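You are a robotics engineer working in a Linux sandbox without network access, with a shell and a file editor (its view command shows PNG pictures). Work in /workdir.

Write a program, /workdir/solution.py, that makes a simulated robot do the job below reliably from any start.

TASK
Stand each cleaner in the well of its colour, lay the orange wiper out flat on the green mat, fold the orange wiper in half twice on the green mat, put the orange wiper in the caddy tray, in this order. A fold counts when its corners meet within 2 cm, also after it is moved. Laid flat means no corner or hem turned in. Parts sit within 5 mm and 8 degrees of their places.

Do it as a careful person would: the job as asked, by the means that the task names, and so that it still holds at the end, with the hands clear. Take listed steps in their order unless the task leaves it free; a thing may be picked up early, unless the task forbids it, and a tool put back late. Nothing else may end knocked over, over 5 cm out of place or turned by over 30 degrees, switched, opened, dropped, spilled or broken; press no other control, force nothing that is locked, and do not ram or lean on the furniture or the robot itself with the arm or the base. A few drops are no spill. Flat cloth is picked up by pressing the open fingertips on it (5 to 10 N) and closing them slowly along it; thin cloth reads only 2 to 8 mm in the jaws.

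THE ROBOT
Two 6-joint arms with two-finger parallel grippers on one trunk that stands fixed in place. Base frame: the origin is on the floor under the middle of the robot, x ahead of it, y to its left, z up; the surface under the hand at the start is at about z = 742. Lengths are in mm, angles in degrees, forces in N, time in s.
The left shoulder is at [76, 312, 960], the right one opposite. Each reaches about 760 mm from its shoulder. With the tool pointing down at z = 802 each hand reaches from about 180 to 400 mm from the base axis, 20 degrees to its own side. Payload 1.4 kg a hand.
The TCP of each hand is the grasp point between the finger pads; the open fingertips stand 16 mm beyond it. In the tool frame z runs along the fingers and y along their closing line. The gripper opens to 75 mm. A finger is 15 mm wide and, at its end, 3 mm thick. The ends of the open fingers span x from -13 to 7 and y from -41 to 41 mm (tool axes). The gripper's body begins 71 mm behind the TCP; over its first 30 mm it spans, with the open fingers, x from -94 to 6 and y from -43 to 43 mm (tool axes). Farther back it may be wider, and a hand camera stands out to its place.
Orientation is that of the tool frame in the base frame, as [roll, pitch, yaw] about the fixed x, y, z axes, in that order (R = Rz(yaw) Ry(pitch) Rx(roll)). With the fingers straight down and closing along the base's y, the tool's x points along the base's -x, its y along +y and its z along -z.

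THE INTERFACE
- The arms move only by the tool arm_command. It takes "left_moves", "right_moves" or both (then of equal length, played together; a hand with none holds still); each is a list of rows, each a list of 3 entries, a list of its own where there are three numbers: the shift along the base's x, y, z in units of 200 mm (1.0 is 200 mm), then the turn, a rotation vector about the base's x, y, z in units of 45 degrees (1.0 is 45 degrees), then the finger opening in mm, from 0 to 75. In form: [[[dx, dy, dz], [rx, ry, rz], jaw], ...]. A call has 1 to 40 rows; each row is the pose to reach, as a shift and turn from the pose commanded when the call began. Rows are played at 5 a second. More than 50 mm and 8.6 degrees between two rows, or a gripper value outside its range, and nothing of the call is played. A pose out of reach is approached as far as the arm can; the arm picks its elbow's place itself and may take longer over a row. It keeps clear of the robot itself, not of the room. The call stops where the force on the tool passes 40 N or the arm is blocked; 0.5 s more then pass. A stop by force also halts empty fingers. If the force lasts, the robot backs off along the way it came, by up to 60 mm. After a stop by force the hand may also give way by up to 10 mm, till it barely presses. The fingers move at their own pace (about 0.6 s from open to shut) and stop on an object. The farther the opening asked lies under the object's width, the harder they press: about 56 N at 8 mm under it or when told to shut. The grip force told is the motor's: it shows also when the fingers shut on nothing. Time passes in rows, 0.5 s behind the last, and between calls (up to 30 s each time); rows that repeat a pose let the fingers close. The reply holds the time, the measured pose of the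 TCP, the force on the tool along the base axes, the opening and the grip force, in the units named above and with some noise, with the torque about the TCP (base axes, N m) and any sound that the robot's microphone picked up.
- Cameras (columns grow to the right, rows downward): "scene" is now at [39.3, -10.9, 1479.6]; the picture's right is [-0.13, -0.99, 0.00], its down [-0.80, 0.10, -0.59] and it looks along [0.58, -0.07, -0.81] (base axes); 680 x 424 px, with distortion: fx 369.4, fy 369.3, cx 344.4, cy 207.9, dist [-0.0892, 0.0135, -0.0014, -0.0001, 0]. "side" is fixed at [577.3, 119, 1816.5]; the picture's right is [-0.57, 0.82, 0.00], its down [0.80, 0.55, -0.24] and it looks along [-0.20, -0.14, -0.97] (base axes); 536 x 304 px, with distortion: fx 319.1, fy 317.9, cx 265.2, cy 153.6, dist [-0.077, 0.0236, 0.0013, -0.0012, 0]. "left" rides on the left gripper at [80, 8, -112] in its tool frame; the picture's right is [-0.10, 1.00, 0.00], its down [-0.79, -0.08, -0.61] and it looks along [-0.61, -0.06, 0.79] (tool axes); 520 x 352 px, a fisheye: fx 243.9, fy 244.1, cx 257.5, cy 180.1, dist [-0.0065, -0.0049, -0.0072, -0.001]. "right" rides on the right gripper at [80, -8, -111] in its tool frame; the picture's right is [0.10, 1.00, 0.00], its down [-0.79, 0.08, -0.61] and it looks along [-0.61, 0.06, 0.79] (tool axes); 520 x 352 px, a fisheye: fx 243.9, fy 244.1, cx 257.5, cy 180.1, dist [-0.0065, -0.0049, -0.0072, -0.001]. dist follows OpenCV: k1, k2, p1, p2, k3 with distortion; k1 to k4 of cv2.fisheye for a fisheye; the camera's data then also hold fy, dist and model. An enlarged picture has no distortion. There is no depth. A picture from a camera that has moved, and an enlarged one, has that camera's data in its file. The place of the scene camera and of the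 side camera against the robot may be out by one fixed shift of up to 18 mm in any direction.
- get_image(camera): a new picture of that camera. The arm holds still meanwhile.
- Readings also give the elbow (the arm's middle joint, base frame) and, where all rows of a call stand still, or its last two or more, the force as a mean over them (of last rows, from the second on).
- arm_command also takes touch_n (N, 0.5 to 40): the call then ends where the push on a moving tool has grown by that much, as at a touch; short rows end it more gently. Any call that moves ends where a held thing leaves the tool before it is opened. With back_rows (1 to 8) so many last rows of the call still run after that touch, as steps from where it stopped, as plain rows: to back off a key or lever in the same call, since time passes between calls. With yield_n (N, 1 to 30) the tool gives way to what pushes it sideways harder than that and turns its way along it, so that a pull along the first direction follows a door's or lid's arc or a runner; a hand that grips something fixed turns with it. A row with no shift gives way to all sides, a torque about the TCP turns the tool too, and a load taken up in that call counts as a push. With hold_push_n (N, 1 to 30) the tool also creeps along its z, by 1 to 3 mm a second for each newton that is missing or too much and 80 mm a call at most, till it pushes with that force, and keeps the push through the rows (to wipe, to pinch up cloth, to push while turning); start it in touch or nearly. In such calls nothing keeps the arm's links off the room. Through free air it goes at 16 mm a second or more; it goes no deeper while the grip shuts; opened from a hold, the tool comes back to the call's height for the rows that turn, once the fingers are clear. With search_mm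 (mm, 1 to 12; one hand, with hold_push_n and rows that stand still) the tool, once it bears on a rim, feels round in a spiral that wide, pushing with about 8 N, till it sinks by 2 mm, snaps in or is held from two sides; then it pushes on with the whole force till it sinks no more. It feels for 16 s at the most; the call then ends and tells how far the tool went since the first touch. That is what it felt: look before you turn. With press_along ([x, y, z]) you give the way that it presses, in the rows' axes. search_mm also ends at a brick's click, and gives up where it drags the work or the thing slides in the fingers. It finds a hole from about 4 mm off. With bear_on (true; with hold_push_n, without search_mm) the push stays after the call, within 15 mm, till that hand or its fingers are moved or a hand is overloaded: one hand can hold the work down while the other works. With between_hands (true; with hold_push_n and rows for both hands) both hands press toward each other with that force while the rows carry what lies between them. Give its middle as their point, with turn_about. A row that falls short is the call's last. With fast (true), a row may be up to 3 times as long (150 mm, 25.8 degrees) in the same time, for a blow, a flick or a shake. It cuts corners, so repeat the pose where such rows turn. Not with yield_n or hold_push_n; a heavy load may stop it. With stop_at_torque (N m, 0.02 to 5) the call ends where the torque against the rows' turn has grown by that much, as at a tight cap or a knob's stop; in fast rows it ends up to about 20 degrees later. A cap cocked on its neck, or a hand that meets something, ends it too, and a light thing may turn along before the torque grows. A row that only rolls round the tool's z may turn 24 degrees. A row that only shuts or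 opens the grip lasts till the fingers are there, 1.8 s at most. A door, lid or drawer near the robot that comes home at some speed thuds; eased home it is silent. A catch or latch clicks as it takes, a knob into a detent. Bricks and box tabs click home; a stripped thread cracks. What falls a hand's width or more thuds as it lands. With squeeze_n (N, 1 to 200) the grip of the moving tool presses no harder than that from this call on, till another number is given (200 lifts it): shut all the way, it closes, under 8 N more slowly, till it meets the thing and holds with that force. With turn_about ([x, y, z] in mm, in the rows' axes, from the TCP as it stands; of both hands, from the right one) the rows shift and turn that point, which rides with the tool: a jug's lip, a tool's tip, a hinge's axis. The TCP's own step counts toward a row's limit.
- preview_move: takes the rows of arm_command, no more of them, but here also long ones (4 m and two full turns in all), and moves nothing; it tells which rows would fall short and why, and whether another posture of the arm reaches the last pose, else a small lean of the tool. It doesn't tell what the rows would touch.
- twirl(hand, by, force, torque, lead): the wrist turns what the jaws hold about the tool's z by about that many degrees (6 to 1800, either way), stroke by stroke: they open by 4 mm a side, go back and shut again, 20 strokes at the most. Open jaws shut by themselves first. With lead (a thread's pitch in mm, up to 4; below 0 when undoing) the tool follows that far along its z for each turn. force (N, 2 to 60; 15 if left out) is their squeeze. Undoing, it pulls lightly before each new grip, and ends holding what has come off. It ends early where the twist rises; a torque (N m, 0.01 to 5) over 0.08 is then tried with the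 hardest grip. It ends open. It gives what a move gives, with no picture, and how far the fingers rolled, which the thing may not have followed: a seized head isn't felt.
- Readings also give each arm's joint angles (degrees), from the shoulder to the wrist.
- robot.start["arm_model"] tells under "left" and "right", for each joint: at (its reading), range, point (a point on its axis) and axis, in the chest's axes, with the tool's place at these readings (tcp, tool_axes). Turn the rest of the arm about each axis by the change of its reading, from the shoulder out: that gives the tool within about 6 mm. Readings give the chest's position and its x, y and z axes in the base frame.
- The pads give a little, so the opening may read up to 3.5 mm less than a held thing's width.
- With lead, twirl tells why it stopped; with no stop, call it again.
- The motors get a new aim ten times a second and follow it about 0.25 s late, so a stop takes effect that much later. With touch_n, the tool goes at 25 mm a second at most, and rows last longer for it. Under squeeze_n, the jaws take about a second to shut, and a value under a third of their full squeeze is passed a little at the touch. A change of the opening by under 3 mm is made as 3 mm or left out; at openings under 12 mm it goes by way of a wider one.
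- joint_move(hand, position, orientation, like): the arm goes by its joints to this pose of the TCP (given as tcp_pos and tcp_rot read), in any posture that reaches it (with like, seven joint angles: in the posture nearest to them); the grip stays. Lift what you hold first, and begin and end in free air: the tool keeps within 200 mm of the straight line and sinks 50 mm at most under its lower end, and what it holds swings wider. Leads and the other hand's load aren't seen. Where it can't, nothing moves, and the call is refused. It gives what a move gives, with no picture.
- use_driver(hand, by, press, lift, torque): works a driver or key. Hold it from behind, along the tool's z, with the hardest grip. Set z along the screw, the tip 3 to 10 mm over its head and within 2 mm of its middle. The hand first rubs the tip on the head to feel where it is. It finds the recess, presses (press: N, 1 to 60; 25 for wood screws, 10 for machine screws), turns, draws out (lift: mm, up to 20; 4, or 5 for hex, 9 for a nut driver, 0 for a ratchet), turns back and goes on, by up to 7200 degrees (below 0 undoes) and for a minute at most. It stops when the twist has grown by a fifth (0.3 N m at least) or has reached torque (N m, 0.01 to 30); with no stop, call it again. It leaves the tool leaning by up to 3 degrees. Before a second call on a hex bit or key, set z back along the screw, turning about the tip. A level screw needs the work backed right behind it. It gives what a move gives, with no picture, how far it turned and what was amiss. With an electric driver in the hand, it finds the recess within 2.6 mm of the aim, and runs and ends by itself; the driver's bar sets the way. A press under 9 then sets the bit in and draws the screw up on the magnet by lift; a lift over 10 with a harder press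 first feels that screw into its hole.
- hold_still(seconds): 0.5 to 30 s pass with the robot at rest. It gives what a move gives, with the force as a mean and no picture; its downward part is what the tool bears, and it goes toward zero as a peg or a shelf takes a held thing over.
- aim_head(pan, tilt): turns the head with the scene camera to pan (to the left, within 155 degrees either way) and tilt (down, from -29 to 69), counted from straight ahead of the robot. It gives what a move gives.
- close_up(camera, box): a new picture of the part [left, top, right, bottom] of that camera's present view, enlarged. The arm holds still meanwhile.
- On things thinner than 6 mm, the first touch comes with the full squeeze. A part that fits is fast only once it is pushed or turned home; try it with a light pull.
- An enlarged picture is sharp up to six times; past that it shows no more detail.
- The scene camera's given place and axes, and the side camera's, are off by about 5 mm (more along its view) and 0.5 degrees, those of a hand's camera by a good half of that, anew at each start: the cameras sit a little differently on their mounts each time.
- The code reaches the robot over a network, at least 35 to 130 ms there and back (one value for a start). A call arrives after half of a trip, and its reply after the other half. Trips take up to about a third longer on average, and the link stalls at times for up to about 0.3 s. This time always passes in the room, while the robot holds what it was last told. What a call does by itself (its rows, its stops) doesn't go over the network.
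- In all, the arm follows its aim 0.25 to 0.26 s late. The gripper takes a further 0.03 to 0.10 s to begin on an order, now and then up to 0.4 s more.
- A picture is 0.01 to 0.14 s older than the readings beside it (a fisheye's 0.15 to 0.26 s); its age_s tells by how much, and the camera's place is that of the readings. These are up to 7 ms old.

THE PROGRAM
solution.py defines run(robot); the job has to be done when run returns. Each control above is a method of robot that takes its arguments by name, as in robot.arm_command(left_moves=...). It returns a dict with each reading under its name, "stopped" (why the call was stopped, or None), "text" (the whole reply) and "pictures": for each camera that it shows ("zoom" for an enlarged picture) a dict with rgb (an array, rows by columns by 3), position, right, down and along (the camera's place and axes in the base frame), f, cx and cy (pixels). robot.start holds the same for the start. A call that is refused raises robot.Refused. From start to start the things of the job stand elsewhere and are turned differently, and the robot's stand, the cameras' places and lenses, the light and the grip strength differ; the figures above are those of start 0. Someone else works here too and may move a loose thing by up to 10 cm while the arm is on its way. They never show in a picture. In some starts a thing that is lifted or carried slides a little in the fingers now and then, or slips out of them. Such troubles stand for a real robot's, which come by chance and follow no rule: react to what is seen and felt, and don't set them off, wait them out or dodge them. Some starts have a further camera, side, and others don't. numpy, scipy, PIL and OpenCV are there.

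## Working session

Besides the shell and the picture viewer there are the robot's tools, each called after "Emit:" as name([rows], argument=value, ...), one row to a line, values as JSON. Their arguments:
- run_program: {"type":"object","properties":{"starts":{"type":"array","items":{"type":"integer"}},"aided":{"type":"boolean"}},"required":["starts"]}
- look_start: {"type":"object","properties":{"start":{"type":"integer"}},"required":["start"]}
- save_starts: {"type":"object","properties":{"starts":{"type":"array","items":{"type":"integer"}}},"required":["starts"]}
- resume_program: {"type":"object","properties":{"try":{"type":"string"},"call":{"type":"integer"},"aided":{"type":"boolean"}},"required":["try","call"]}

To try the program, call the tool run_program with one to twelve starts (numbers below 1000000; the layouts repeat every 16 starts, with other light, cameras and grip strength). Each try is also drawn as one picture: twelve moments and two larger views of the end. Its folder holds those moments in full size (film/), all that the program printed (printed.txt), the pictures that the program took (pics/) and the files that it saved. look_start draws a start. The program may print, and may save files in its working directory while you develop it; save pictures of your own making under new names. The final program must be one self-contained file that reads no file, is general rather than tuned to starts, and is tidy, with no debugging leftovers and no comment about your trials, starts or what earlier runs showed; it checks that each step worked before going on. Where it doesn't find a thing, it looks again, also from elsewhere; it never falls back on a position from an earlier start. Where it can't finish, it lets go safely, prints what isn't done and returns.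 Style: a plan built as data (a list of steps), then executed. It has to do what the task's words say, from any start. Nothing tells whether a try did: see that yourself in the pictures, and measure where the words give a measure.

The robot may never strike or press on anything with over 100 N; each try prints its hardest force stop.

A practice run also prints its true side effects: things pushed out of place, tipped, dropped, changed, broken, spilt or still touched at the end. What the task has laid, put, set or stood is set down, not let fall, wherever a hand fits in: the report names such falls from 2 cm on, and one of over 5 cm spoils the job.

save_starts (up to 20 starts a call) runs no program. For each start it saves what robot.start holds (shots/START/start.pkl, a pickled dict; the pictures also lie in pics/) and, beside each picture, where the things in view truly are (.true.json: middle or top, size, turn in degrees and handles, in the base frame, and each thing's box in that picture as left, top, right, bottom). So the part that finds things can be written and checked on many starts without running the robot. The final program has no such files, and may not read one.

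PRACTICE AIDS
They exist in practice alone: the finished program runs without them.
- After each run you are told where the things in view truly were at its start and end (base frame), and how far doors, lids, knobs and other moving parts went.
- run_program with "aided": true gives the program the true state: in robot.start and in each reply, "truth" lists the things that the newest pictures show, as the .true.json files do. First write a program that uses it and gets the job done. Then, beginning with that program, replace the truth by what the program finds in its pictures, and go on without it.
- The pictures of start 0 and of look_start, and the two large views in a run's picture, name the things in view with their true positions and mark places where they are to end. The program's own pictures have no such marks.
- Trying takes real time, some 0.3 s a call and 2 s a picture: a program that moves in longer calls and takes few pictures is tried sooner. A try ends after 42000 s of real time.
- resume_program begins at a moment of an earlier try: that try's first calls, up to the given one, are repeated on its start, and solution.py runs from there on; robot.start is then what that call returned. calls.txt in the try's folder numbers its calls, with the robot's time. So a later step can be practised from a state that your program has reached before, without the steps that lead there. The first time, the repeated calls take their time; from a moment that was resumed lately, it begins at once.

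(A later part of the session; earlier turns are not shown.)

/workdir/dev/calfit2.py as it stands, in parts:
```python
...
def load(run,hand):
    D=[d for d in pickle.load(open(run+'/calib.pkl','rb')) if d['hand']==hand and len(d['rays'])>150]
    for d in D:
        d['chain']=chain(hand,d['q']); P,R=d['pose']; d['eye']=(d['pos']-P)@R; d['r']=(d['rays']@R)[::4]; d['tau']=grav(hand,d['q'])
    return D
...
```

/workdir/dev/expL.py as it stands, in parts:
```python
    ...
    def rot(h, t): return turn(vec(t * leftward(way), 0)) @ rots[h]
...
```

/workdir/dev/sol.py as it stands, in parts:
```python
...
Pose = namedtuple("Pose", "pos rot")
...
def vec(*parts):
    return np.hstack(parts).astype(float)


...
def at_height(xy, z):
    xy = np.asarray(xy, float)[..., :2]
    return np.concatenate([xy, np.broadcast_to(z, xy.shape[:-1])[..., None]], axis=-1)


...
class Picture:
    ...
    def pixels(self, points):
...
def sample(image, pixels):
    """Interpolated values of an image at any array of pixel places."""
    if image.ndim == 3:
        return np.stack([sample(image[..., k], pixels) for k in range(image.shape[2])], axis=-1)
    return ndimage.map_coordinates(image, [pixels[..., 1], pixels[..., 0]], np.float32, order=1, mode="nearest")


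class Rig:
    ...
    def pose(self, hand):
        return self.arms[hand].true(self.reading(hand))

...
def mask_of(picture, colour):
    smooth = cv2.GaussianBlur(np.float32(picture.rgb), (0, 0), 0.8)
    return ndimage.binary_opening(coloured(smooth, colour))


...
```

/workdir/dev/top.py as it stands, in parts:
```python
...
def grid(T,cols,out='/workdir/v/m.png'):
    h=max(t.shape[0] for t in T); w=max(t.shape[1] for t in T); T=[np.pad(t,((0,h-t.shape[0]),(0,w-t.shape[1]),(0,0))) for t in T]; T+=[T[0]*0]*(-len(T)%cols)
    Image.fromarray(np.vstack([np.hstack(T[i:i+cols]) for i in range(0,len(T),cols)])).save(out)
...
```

View /workdir/v/m.png

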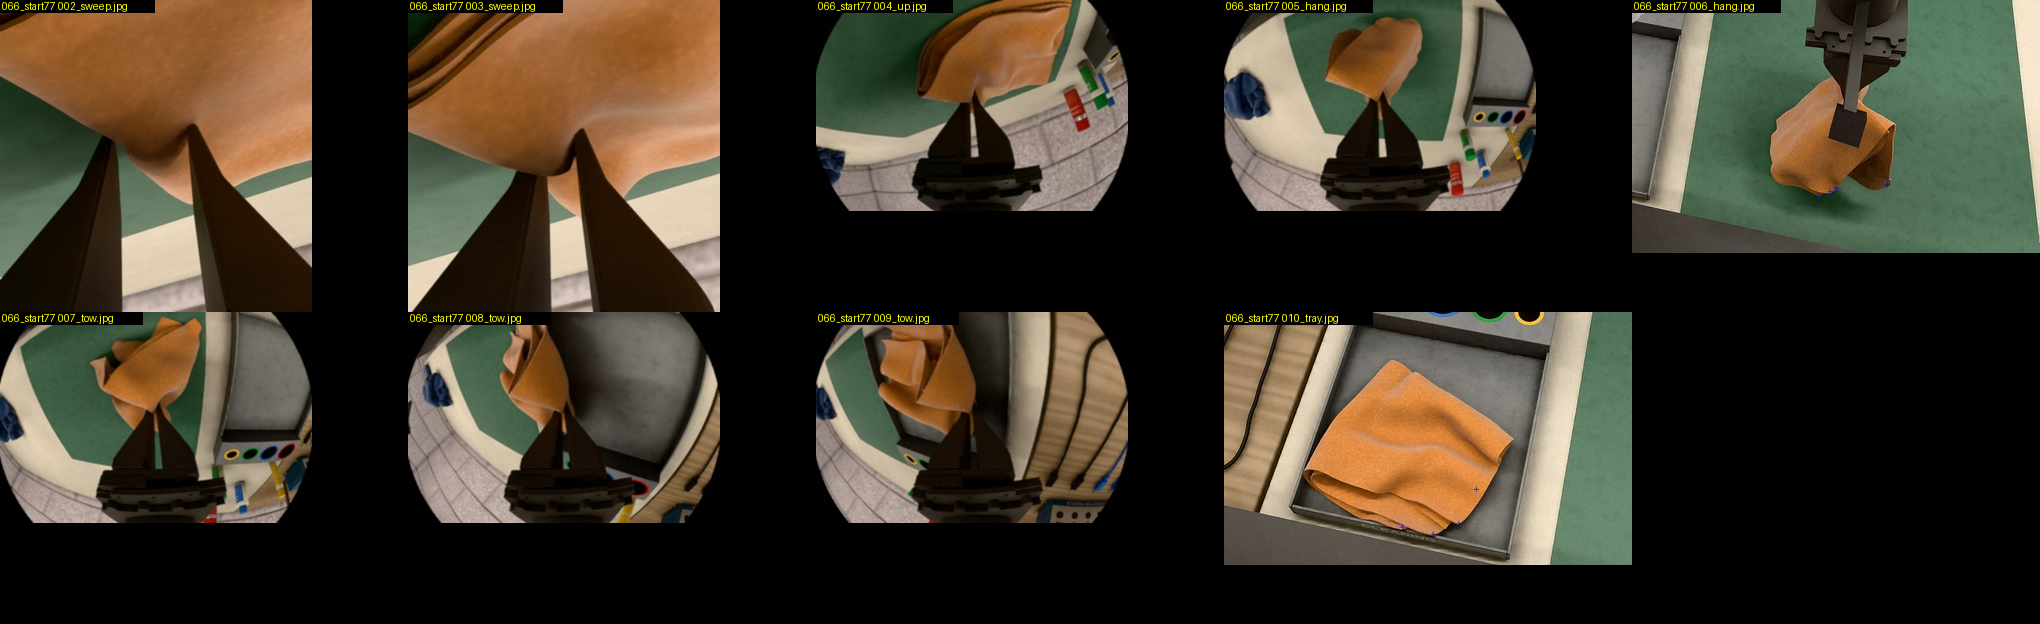

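```bash
cd /workdir && cat src/30_vision.py && cd dev && cat > r_.py <<'E'
from top import *
T=[]
for f in ['065_start77/my/005_in','065_start77/my/004_in','062_start77/my/002_down','064_start77/my/006_in']:
    p,d=load('/workdir/runs/'+f+'.pkl'); pose=Pose(*d['poses']['right']); w=d['widths']['right']
    lip=pose.pos+pose.rot@vec(0,-w/2,16); z=lip[2]-2.4
    A,S=np.meshgrid(np.arange(-10,60,.25),np.arange(60,-60,-.25))
    G=lip[:2]+np.stack([S,A],-1); px=p.pixels(at_height(G,z))
    im=np.uint8(np.clip(sample(p.rgb,px)*1.5,0,255)); m=sample(np.float32(mask_of(p,'orange')),px)>.5; g=sample(np.float32(mask_of(p,'mat')),px)>.5 if 'mat' in HUES else m
    o=im.copy(); o[m]=(255,128,0); o[g]=(0,160,0)
    T.append(np.hstack([im,o])); print(p.pos-lip,p.size)
grid(T,4)
E
grep -n "HUES\|COLOURS" sol.py | head -3
```

```text
# ------------------------------------------------------------------- seeing

# Hue from, hue to, least saturation and least brightness.
COLOURS = {"mat": (80, 185, 0.12, 0.14), "orange": (15, 36, 0.5, 0.14), "red": (-15, 15, 0.6, 0.14),
           "blue": (195, 235, 0.45, 0.14), "green": (105, 160, 0.48, 0.14), "yellow": (35.5, 58, 0.52, 0.26)}


def hsv(rgb):
    shape = rgb.shape
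    return cv2.cvtColor(np.float32(rgb).reshape(-1, 1, 3) / 255, cv2.COLOR_RGB2HSV).reshape(shape)


def coloured(rgb, colour):
    low, high, saturation, brightness = COLOURS[colour]
    hue, sat, value = np.moveaxis(hsv(rgb), -1, 0)
    return (abs(wrap(hue - (low + high) / 2)) < (high - low) / 2) & (sat > saturation) & (value > brightness)


def mask_of(picture, colour):
    smooth = cv2.GaussianBlur(np.float32(picture.rgb), (0, 0), 0.8)
    return ndimage.binary_opening(coloured(smooth, colour))


def largest(mask):
    labels, count = ndimage.label(mask)
    return labels == 1 + np.argmax(np.bincount(labels.ravel(), minlength=count + 2)[1:])


def outline(mask):
    contours = cv2.findContours(np.uint8(mask), cv2.RETR_EXTERNAL, cv2.CHAIN_APPROX_NONE)[0]
    return max(contours, key=len)[:, 0].astype(float) if contours else np.zeros((0, 2))


def mat_border(picture):
    """Pixels on the line between the mat and the bare table."""
    border = outline(largest(mask_of(picture, "mat")))
    if len(border) < 100:
        return border[:0]
    normal = leftward(unit(np.roll(border, -3, axis=0) - np.roll(border, 3, axis=0)))
    across = border[:, None] + normal[:, None] * np.arange(-4, 4.1, 0.25)[:, None]
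    rgb = sample(picture.rgb, across)
    grey = rgb.mean(axis=-1)
    dark, light = grey[:, :4].mean(axis=1), grey[:, -4:].mean(axis=1)
    good = (light > dark + 35) & (rgb[:, -1, 2] > 0.72 * light) & picture.inside(border, 5)
    share = np.clip((grey - dark[:, None]) / np.maximum(light - dark, 1)[:, None], 0, 1)
    return (border + normal * (4.125 - 0.25 * share.sum(axis=1))[:, None])[good]


def mat_misfit(origin, rays, centre, yaw):
    """By what angle, in mrad, each ray misses the border of the mat."""
    place = strike(origin, rays, MAT_Z)
    offset, axis = place - centre, toward(yaw)
    miss = np.maximum(abs(offset @ axis), abs(offset @ leftward(axis))) - MAT_SIZE / 2
    return 1000 * miss / length(at_height(place, MAT_Z) - origin)


def robust_fit(misses, start, scales, prior=lambda x: (), weight=1.0):
    """Least squares in which misses beyond each of the scales in turn count less and less."""
    def residuals(x, scale):
        miss = misses(x)
        return vec(weight * scale * np.sign(miss) * np.sqrt(np.log1p((miss / scale) ** 2)), prior(x))

    for scale in scales:
        start = optimize.least_squares(residuals, start, args=(scale,), x_scale="jac", max_nfev=40).x
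    return start


def finger_end(brightness, near):
    """The pixel place of the topmost point of the dark finger that ends near this pixel."""
    grid = near + np.stack(np.meshgrid(np.arange(-22, 22.1, 0.25), np.arange(-20, 32.1, 0.25)), axis=-1)
    patch = sample(brightness, grid)
    dark = np.percentile(patch, 6)
    finger = largest(patch < dark + 0.35 * (np.percentile(patch, 55) - dark))
    return grid[finger][:12].mean(axis=0)
506:COLOURS = {"mat": (80, 185, 0.12, 0.14), "orange": (15, 36, 0.5, 0.14), "red": (-15, 15, 0.6, 0.14),
516:    low, high, saturation, brightness = COLOURS[colour]
```

```bash
cd /workdir && wc -l src/*.py && cat src/80_fold.py src/90_plan.py
```

```text
  306 src/10_geometry.py
  194 src/20_rig.py
   76 src/30_vision.py
  194 src/40_bench.py
  417 src/50_cleaners.py
  215 src/60_cloth.py
  193 src/70_spread.py
  142 src/80_fold.py
   48 src/90_plan.py
 1785 total


class Folder(Spreader):
    """Folding the flat wiper and putting it in the tray."""

    FIRST, SECOND = 0, 90  #dev

    def overhang(self, camera, place, inward, reach):
        """How much farther the wiper's edge runs to the left of a place than to its right, seen inward.

        A corner that stands up seems to lie far out, so nothing counts beyond reach."""
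        picture = self.rig.look(camera)
        cloth = ndimage.binary_opening(mask_of(picture, "orange"), iterations=3)
        points = picture.places(np.argwhere(cloth)[:, ::-1], MAT_Z + 3) - place[:2]
        aside = points[(abs(points @ inward) < 45) & (length(points) < 172)] @ leftward(inward)
        if len(aside) < 200:
            raise Trouble(f"the {camera} hand's camera does not show the wiper")
        LOG('overhang', camera, np.sort(aside)[[4, -5]], np.sort(aside)[[4, -5]].sum(), 'true', CORNERS(self, place, inward)); SHOT(picture, 'over', extra=dict(place=place, inward=inward))  #dev
        return np.clip(np.sort(aside)[[4, -5]], -reach, reach).sum()

    def take_middles(self, holds, reach):
        """Pinch edges of the wiper in their middles; a pinch that proves lopsided is smoothed out and made again."""
        for tolerance in (15, 18, 22, 26):
            stances = self.stances({hand: hold for hand, (hold, _) in holds.items()})
            taken = self.pinch(stances)
            misses = {hand: self.overhang(hand, self.rig.tip(hand), inward, reach) for hand, (_, inward) in holds.items()}
            if taken and max(map(abs, misses.values())) < tolerance:
                return
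            laden = [hand for hand in holds if self.holds([hand])]
            if laden:
                self.rig.move({hand: shifted(stances[hand].pose, 8 * UP) for hand in laden}, 12)
                self.bear({hand: [self.rig.reading(hand)] * 10 for hand in laden}, 4,
                          dict.fromkeys(laden, vec(0, 0, 0, 0, np.linspace(8, 58, 6))))
                self.raise_hands(laden)
            if max(map(abs, misses.values())) > 60:
                break
            for hand, (hold, inward) in holds.items():
                shift = 10 * np.fix(misses[hand] / tolerance).clip(-1, 1) * leftward(inward) if hand in laden else 4 * inward
                holds[hand] = hold._replace(spot=hold.spot + shift), inward
        raise Trouble("the fingers have missed the middle of the wiper")

    def fold_once(self):
        """Lift the wiper along its middle, so that its halves hang side by side, and draw it down onto the mat."""
        rig, corners, y = self.rig, self.outline().quad(0), self.bench.mat[1]
        # It is mostly the far hem that is curled and so looks short.
        right, left = (near + (0.15 * length(far - near) + 0.35 * WIPER_SIZE) * unit(far - near)
                       for near, far in (corners[:2], corners[:1:-1]))
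        along = unit(left - right)
        FLAPS(self, right, along)  #dev
        self.take_middles({hand: (Hold(edge + 9 * inward, heading(inward), 3, opening=52, period=360), inward)
                           for hand, edge, inward in (("left", left, -along), ("right", right, along))}, 136)
        gap, way = length(rig.tip("left") - rig.tip("right")), WAY()
        leans = {hand: lean_of(rig.pose(hand)) for hand in HANDS}

        def leg(ahead, height, tilt=0):
            return {hand: Pose(vec(365 + way * ahead, y - MAT_SIZE / 2 - 9 + (SIDE[hand] + 1) * gap / 2, MAT_Z + height),
                               turn([0, way * tilt, 0]) @ tool(-90 * SIDE[hand], leans[hand])) for hand in HANDS}

        self.lead([{hand: Pose(at_height(rig.tip(hand), MAT_Z + 160), rig.pose(hand).rot) for hand in HANDS},
                   leg(-125, 160), leg(-125, 138)], 22, self.HEM)
        rig.wait(0.6)
        JAWS(self, 'hang')  #dev
        if not self.holds():
            raise Trouble("the wiper has slipped out of the fingers")
        self.lead([leg(-92, 115), leg(-43, 79, 8), leg(21, 27, 25), leg(70, 17, 25)], 22, self.HEM)
        JAWS(self, 'laid')  #dev
        self.last_held = [rig.tip(hand)[:2] for hand in HANDS]
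        rig.stand(dict.fromkeys(HANDS, [15, 30]))
        self.lead([leg(92, 26, 25), leg(100, 70, 20)], 20)
        self.bench.park(*HANDS)

    def fold_again(self):
        """Gather up both layers at the left end, and turn that end over onto the right one."""
        rig, shape = self.rig, self.outline()
        corners = shape.quad(0)
        goal, end = (near + (0.5 - 0.06 * WAY()) * (far - near) for near, far in (corners[:2], corners[:1:-1]))
        along, middle = unit(goal - end), (goal + end) / 2
        hold = Hold(end + CFG['inset'] * along, heading(along) + 90, 3, CFG['opening'], sweep=-1, period=360, roll=CFG['roll'])
        stance = self.stances({"right": hold})["right"]
        taken = self.pinch({"right": stance._replace(shift=CFG['over'] * stance.shift)}, 15)
        PEEK(self, 'end', 'right')  #dev
        if not taken:
            raise Trouble("the fingers have missed the end of the wiper")
        radius = (middle - rig.tip("right")[:2]) @ along

        def leg(ahead, height, tilt):
            return {"right": Pose(at_height(middle + ahead * along, MAT_Z + height),
                                  turn(vec(tilt * leftward(along), 0)) @ tool(hold.azimuth, 0))}

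        for share, height, tilt in ((-0.65, 65, 0), (0, 85, 0), (0.65, 65, 15), (1, 24, 25)):
            self.lead([leg(share * radius, height, tilt)], 16, self.HEM)
            PEEK(self, 'end', 'right')  #dev
        VIEW(self, 'held')  #dev
        rig.stand({"right": [12, 24]})
        PEEK(self, 'end', 'right')  #dev
        self.lead([leg(radius + 46, 14, 0)], 10)
        PEEK(self, 'end', 'right')  #dev
        self.raise_hands(["right"], 45)
        self.last_held = [goal]
        self.bench.park("right")

    def is_half(self):
        shape = self.outline()
        corners = shape.quad(self.FIRST)
        sides, cuts = length(np.roll(corners, -1, axis=0) - corners), length(shape.nearest(corners) - corners)
        LOG('half?', sides, cuts)  #dev
        return 0.45 < shape.share < 0.52 and abs(sides - [145, 294, 145, 297]).max() < 14 and cuts.max() < 18

    def is_quarter(self):
        shape = self.outline()
        corners = shape.quad(self.SECOND)
        sides, cuts = length(np.roll(corners, -1, axis=0) - corners), length(shape.nearest(corners) - corners)
        LOG('quarter?', sides, cuts)  #dev
        return 0.22 < shape.share < 0.27 and abs(sides - 149).max() < 10 and cuts[3] < 11

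    def is_stowed(self):
        (tray, yaw), rig = self.bench.tray, self.rig
        picture = rig.look_at("scene", at_height(tray + 190 * toward(yaw + vec(45, 135, 225, 315)), FLOOR_Z))
        points = picture.places(outline(largest(mask_of(picture, "orange"))), FLOOR_Z + 6)
        SHOT(picture, 'tray', extra=dict(mat=self.bench.mat, border=points, tray=self.bench.tray)); DIST('== tray 0.0', self.bench)  #dev
        return len(points) > 40 and abs((points - tray) @ toward(yaw + vec(0, 90)).T).max() < 106

    def stow(self):
        """Take the folded wiper by its crease and draw it over the rim into the tray."""
        rig, shape = self.rig, self.outline()
        corners = shape.quad(self.SECOND)
        crease, way = shape.nearest(corners[1:3].mean(axis=0)), leftward(unit(corners[1] - corners[2]))
        hold = Hold(crease - 8 * way, heading(way) - 90, 5, opening=48, sweep=-1, lean=10, period=360, roll=3)
        if not self.pinch(self.stances({"left": hold}), 17):
            raise Trouble("the fingers have missed the crease")
        PEEK(self, 'taken', 'left')  #dev
        (tray, yaw), rot = self.bench.tray, rig.pose("left").rot
        swivel, across = wrap(yaw + 90 - heading(way)), toward(yaw + 90)
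        start = tray + min((shape.middle - tray) @ across + 110, -150) * across
        legs = [(between(Pose(rig.tip("left")[:2], rot), Pose(start, turn(swivel * UP) @ rot), share), 28) for share in (0.5, 1)]
        legs += [(Pose(tray + left * across, legs[1][0].rot), height) for left, height in ((-125, 45), (-35, 48), (25, 28), (54, 13))]
        for (place, rot), height in legs:
            self.lead([{"left": Pose(at_height(place, MAT_Z + height), rot)}], 16)
            PEEK(self, 'tow', 'left')  #dev
        rig.stand({"left": [14, 26]})
        self.raise_hands(["left"], 50)
        self.bench.park("left")


# ----------------------------------------------------------------- the plan

# A step is done when its check holds. Its action is tried so many times at most, and recover follows any trouble.
Step = namedtuple("Step", "name action check tries recover")


def plan(rig):
    bench = Bench(rig)
    caddy, wiper = Caddy(bench), Folder(bench)
    return [
        Step("find the green mat", bench.find_mat, lambda: bench.mat is not None, 3, bench.stand_back),
        Step("find the caddy", caddy.survey, lambda: caddy.row is not None, 3, bench.stand_back),
        Step("true up the arms", bench.true_arms, lambda: not bench.untrue, 4, bench.stand_back),
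        Step("stand each cleaner in the well of its colour", caddy.fill, caddy.is_full, 12, bench.stand_back),
        Step("lay the wiper out flat on the mat", wiper.spread, wiper.is_flat, 120, wiper.let_go),
        Step("fold the wiper in half", wiper.fold_once, wiper.is_half, 16, wiper.let_go),
        Step("fold the wiper in half again", wiper.fold_again, wiper.is_quarter, 12, wiper.let_go),
        Step("put the wiper in the tray", wiper.stow, wiper.is_stowed, 8, wiper.let_go),
    ]


def attempt(action):
    """Run an action; tell whether it went without trouble and did not answer no."""
    try:
        return action() in (None, True)
    except Trouble as trouble:
        print(f"Trouble: {trouble}.")
        LOG('TROUBLE', trouble); [HAND(h, 'trouble') for h in HANDS]; SHOT(_DEV['rig'].look('scene'), 'trouble'); TAG('trouble')  #dev
        return False


def execute(steps):
    """Work through the steps, always going on behind the last one whose check holds; tell which are left undone."""
    tries, now = [0] * len(steps), 0
    while now < len(steps) and tries[now] < steps[now].tries:
        tries[now] += 1
        BEGIN(steps[now])  #dev
        if not attempt(steps[now].action):
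            attempt(steps[now].recover)
        now = next((k + 1 for k in range(now, -1, -1) if attempt(steps[k].check)), 0)
    return steps[now:]


def run(robot):
    for step in execute(plan(Rig(robot))):
        print(f"Not done: {step.name}.")
```

```bash
cd /workdir && cat src/60_cloth.py
```

```text
# ---------------------------------------------------------------- the wiper

# How to set the open fingertips down to either side of a spot. The hand's azimuth may be off by about play, or by a
# whole period. With sweep 0 the fingers meet at the spot; with 1 or -1 the one to the left or right stays where it
# is, and the other, lowered by a roll of the hand, comes to it.
Hold = namedtuple("Hold", "spot azimuth play opening sweep lean period roll", defaults=(56, 0, 0, 180, 0))
Stance = namedtuple("Stance", "pose opening shift")


class Outline:
    """The wiper's outline on the table, anticlockwise, a point every 2 mm."""

    def __init__(self, points):
        points = ndimage.gaussian_filter1d(points, 1.0, axis=0, mode="wrap")
        if cv2.contourArea(np.float32(points), True) < 0:
            points = points[::-1]
        closed = np.vstack([points, points[:1]])
        walked = np.cumsum(vec(0, length(np.diff(closed, axis=0))))
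        steps = np.arange(0, walked[-1], 2.0)
        self.points = np.stack([np.interp(steps, walked, closed[:, k]) for k in (0, 1)], axis=-1)
        self.share = cv2.contourArea(np.float32(self.points)) / WIPER_SIZE ** 2
        self.middle = self.points.mean(axis=0)
        self.bend = self.turning(15)

    def __getitem__(self, k):
        return self.points[k % len(self.points)]

    def turning(self, span):
        """By how many degrees the outline turns at each of its points."""
        k = np.arange(len(self.points))
        return wrap(heading(self[k + span] - self[k]) - heading(self[k] - self[k - span]))

    def inward(self, k):
        return unit(leftward(unit(self[k + 18] - self[k]) - unit(self[k - 18] - self[k])))

    def depth(self, place):
        """How far inside the outline a place lies."""
        return cv2.pointPolygonTest(np.float32(self.points), place.tolist(), True)

    def corners(self):
        """The places where the outline comes to a point, each with how far it is from a clean right angle."""
        peaks = (self.bend == ndimage.maximum_filter1d(self.bend, 25, mode="wrap")) & (self.bend > 45)
        flaw = 0.6 * abs(self.bend - 90) + 0.7 * np.maximum(65 - self.turning(5), 0)
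        return [(k, flaw[k]) for k in np.flatnonzero(peaks)]

    def straight_from(self, k, way):
        """The far end of the nearly straight stretch that runs from point k one way, and its worth."""
        best = (-np.inf, k)
        for count in range(40, 175):
            end = (k + way * count) % len(self.points)
            chord = self[end] - self[k]
            bulge = abs((self[k + way * np.arange(count)] - self[k]) @ leftward(unit(chord))).max()
            if length(chord) > WIPER_SIZE + 12 or bulge > 36:
                break
            best = max(best, (length(chord) - 4 * bulge + 0.6 * min(self.bend[end], 90), end))
        return best[::-1]

    def quad(self, ahead):
        """Where the lines along its four sides meet, seen toward ahead: near right, far right, far left, near left."""
        yaw = ahead + wrap(cv2.minAreaRect(np.float32(self.points))[2] - ahead, 90)
        normals = toward(yaw + vec(180, 270, 0, 90))
        out = self.points @ normals.T
        nearest, lines = np.argmax(out - out.max(axis=0), axis=1), []
        for side, normal in enumerate(normals):
            points = self.points[nearest == side]
            along = points @ leftward(normal)
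            points = points[abs(along - (along.max() + along.min()) / 2) < 0.42 * np.ptp(along) + 1]
            way, point = cv2.fitLine(np.float32(points), cv2.DIST_L1, 0, 0.01, 0.01).reshape(2, 2)
            normal = leftward(way) if abs(way @ normal) < 0.5 else normal
            lines.append(vec(normal, -normal @ point))
        meets = np.cross(lines, np.roll(lines, -1, axis=0))
        return meets[:, :2] / meets[:, 2:]

    def ends(self, ahead):
        """Its points that stand out farthest toward the corners of its quad."""
        corners = self.quad(ahead)
        outward = unit(corners - np.roll(corners, 1, axis=0)) + unit(corners - np.roll(corners, -1, axis=0))
        return np.argmax(self.points @ outward.T, axis=0)

    def nearest(self, place):
        return self.points[np.argmin(length(self.points - place[..., None, :]), axis=-1)]


class Wiper:
    """Seeing, pinching and carrying the orange wiper."""

    def __init__(self, bench):
        self.bench, self.rig = bench, bench.rig

    def outline(self):
        area = at_height(self.bench.on_mat(vec(-215, -215, 260, 260), vec(-380, 260, -380, 260)), MAT_Z)
        picture = self.rig.look_at("scene", area)
        points = picture.places(outline(largest(mask_of(picture, "orange"))), MAT_Z + 3)
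        if len(points) < 40:
            raise Trouble("the wiper is not to be seen")
        SEEN(self, picture, Outline(points))  #dev
        return Outline(points)

    def stance(self, hand, hold, walls=()):
        """The way, nearest to the one wished for, to set both fingertips on the table; or None."""
        turns, tips = (grid.ravel() for grid in np.meshgrid(np.arange(-180, 180, 5.0), np.arange(-35, 36, 5.0)))
        off = wrap(turns, hold.period)
        staying = hold.sweep * toward(hold.azimuth + off + 90)
        rots = turn(at_height(-hold.roll * leftward(staying), 0)) @ tool(hold.azimuth + turns, hold.lean + tips)
        shifts = at_height(hold.opening / 2 * staying, 0)
        poses = tip_pose(at_height(hold.spot, MAT_Z + 2), rots)
        room = np.min([self.rig.arms[hand].room(shifted(poses, shift)) for shift in (0, shifts + 26 * UP, 26 * UP)], axis=0)
        cost = (abs(off) * 10 / hold.play + 1.5 * np.maximum(abs(off) - hold.play, 0) + (0.5 + hold.lean / 12) * abs(tips)
                + 0.1 * abs(wrap(hold.azimuth + turns) + 45 * SIDE[hand]) + 3 * np.maximum(min(14, 2 + hold.play) - room, 0))
        body = np.vstack([gripper_points(hold.opening) + [0, side * hold.opening / 4, 0] for side in {hold.sweep, -hold.sweep}])
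        halfway = self.bench.cheapest(hand, shifted(poses, shifts / 2), np.where(room > 4, cost, np.inf), body, walls)
        if halfway is None:
            return None
        shift = at_height(tip_of(halfway)[:2] - hold.spot, 0)
        return Stance(shifted(halfway, -shift), hold.opening, 2 * shift)

    def stances(self, holds):
        walls, found, limbs = walls_between({hand: hold.spot for hand, hold in holds.items()}), {}, []
        for hand in sorted(holds, key=lambda hand: -holds[hand].spot[0]):
            found[hand] = self.stance(hand, holds[hand], walls[hand] + limbs)
            if not found[hand]:
                raise Trouble("the wiper lies where the hands have no room")
            pose, _, shift = found[hand]
            limbs = [Link(start - lift, end - lift, radius) for lift in (0 * UP, shift + 30 * UP)
                     for start, end, radius in self.rig.arms[hand].limbs(shifted(pose, lift))]
        return found

    def hover(self, stances, height=13):
        """Bring the fingertips to rest just above their spots."""
        self.bench.travel({hand: shifted(stance.pose, (height + 13) * UP) for hand, stance in stances.items()},
                          {hand: stance.opening for hand, stance in stances.items()})
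        self.rig.settle({hand: shifted(stance.pose, height * UP) for hand, stance in stances.items()})

    def bear(self, tracks, force, jaws=None):
        """Play rows while the hands press on the table; tell whether a fold that gave way ended them early."""
        stopped = self.rig.play(tracks, jaws, hold_push_n=force, press_along=[0, 0, -1])
        if stopped and "left the tool" not in stopped:
            raise Trouble(f"a hand has met something: {stopped}")
        return bool(stopped)

    def press(self, hands, force, rows=8):
        self.bear({hand: [self.rig.reading(hand)] * rows for hand in hands}, force)

    def rub(self, shifts, force=2, opening=None):
        """Move the hands along the table while they press on it."""
        shares = np.linspace(0, 1, 3 + int(max(map(length, shifts.values())) / 7))[1:]
        self.bear({hand: [shifted(self.rig.reading(hand), vec(share * shift, 0)) for share in shares]
                   for hand, shift in shifts.items()}, force, opening and dict.fromkeys(shifts, shares * opening))

    def slide(self, goals, force=2):
        """Rub the fingertips to their goals; the soft arms stay behind at first."""
        for _ in range(3):
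            misses = {hand: goal - self.rig.tip(hand)[:2] for hand, goal in goals.items()}
            if max(map(length, misses.values())) > 3:
                self.rub({hand: miss + 2 * unit(miss) for hand, miss in misses.items()}, force)

    def raise_hands(self, hands, height=30):
        self.rig.try_move({hand: shifted(self.rig.pose(hand), height * UP) for hand in hands}, step=15)

    def pinch(self, stances, height=13):
        self.hover(stances, height)
        return self.nip(stances)

    def nip(self, stances):
        """Press the open fingertips on the cloth, shut them and lift a little; tell whether all have cloth."""
        rig = self.rig
        self.press(stances, 8, 7)
        for hand in stances: HAND(hand, f'down {tip_of(stances[hand].pose)}')  #dev
        for hand in stances:
            rig.arms[hand].lower(0.4 * np.clip(rig.tip(hand)[2] - MAT_Z - 3, -6, 6))
        for _ in range(4):
            jaws = {hand: vec(np.linspace(max(rig.width(hand), 7), 7, 7), 0, 0, 0) for hand in stances}
            tracks = {hand: [shifted(rig.reading(hand), stance.shift * (jaws[hand][0] - jaw) / stance.opening)
                             for jaw in jaws[hand]] for hand, stance in stances.items()}
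            if not self.bear(tracks, 8, jaws):
                break
        for hand in stances: HAND(hand, 'shut')  #dev
        self.raise_hands(stances)
        LOG('NIP', [rig.width(hand) for hand in stances])  #dev
        return self.holds(stances)

    def holds(self, hands=HANDS):
        return all(self.rig.jaw[hand] == 0 and self.rig.width(hand) > 0.5 for hand in hands)

    def lead(self, legs, step=30, stiffness=(0, 0, 0)):
        """Lead the hands along; each leg tells for each of them where its fingertips are to be and its wished turn."""
        rig = self.rig
        routes = {hand: [rig.pose(hand)] for hand in legs[0]}
        for start, end in zip([{hand: Pose(rig.tip(hand), rig.pose(hand).rot) for hand in routes}] + legs, legs):
            count = 1 + int(max(max(length(end[hand].pos - start[hand].pos) / 70,
                                    length(turn_between(start[hand].rot, end[hand].rot)) / 20) for hand in routes))
            for share in np.arange(1, count + 1) / count:
                wishes = {hand: between(start[hand], end[hand], share) for hand in routes}
                walls, limbs = walls_between({hand: wish.pos for hand, wish in wishes.items()}), []
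                for hand in sorted(routes, key=lambda hand: -wishes[hand].pos[0]):
                    routes[hand].append(self.bench.aloft(
                        hand, *wishes[hand], walls=walls[hand] + limbs, opening=rig.jaw[hand] + 4,
                        after=routes[hand][-1], stiffness=stiffness))
                    limbs = rig.arms[hand].limbs(routes[hand][-1])
        rig.move({hand: route[1:] for hand, route in routes.items()}, step)

    def let_go(self, hands=HANDS):
        """Bring what the hands hold down to the mat, open them and draw them aside."""
        rig, bench = self.rig, self.bench
        laden = [hand for hand in hands if self.holds([hand])]
        if laden:
            middle = np.mean([rig.tip(hand) for hand in laden], axis=0)
            shift = (np.clip(middle[:2], bench.mat - 70, bench.mat + 70) - middle[:2]) * (middle[2] > MAT_Z + 60)
            with contextlib.suppress(Trouble):
                self.lead([{hand: Pose(at_height(rig.tip(hand)[:2] + shift, z), rig.pose(hand).rot) for hand in laden}
                           for z in (middle[2], MAT_Z + 20)])
        rig.stand({hand: [max(rig.jaw[hand], opening) for opening in (20, 40)] for hand in hands})
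        bench.park(*sorted(hands, key=lambda hand: rig.tip(hand)[0]))
```

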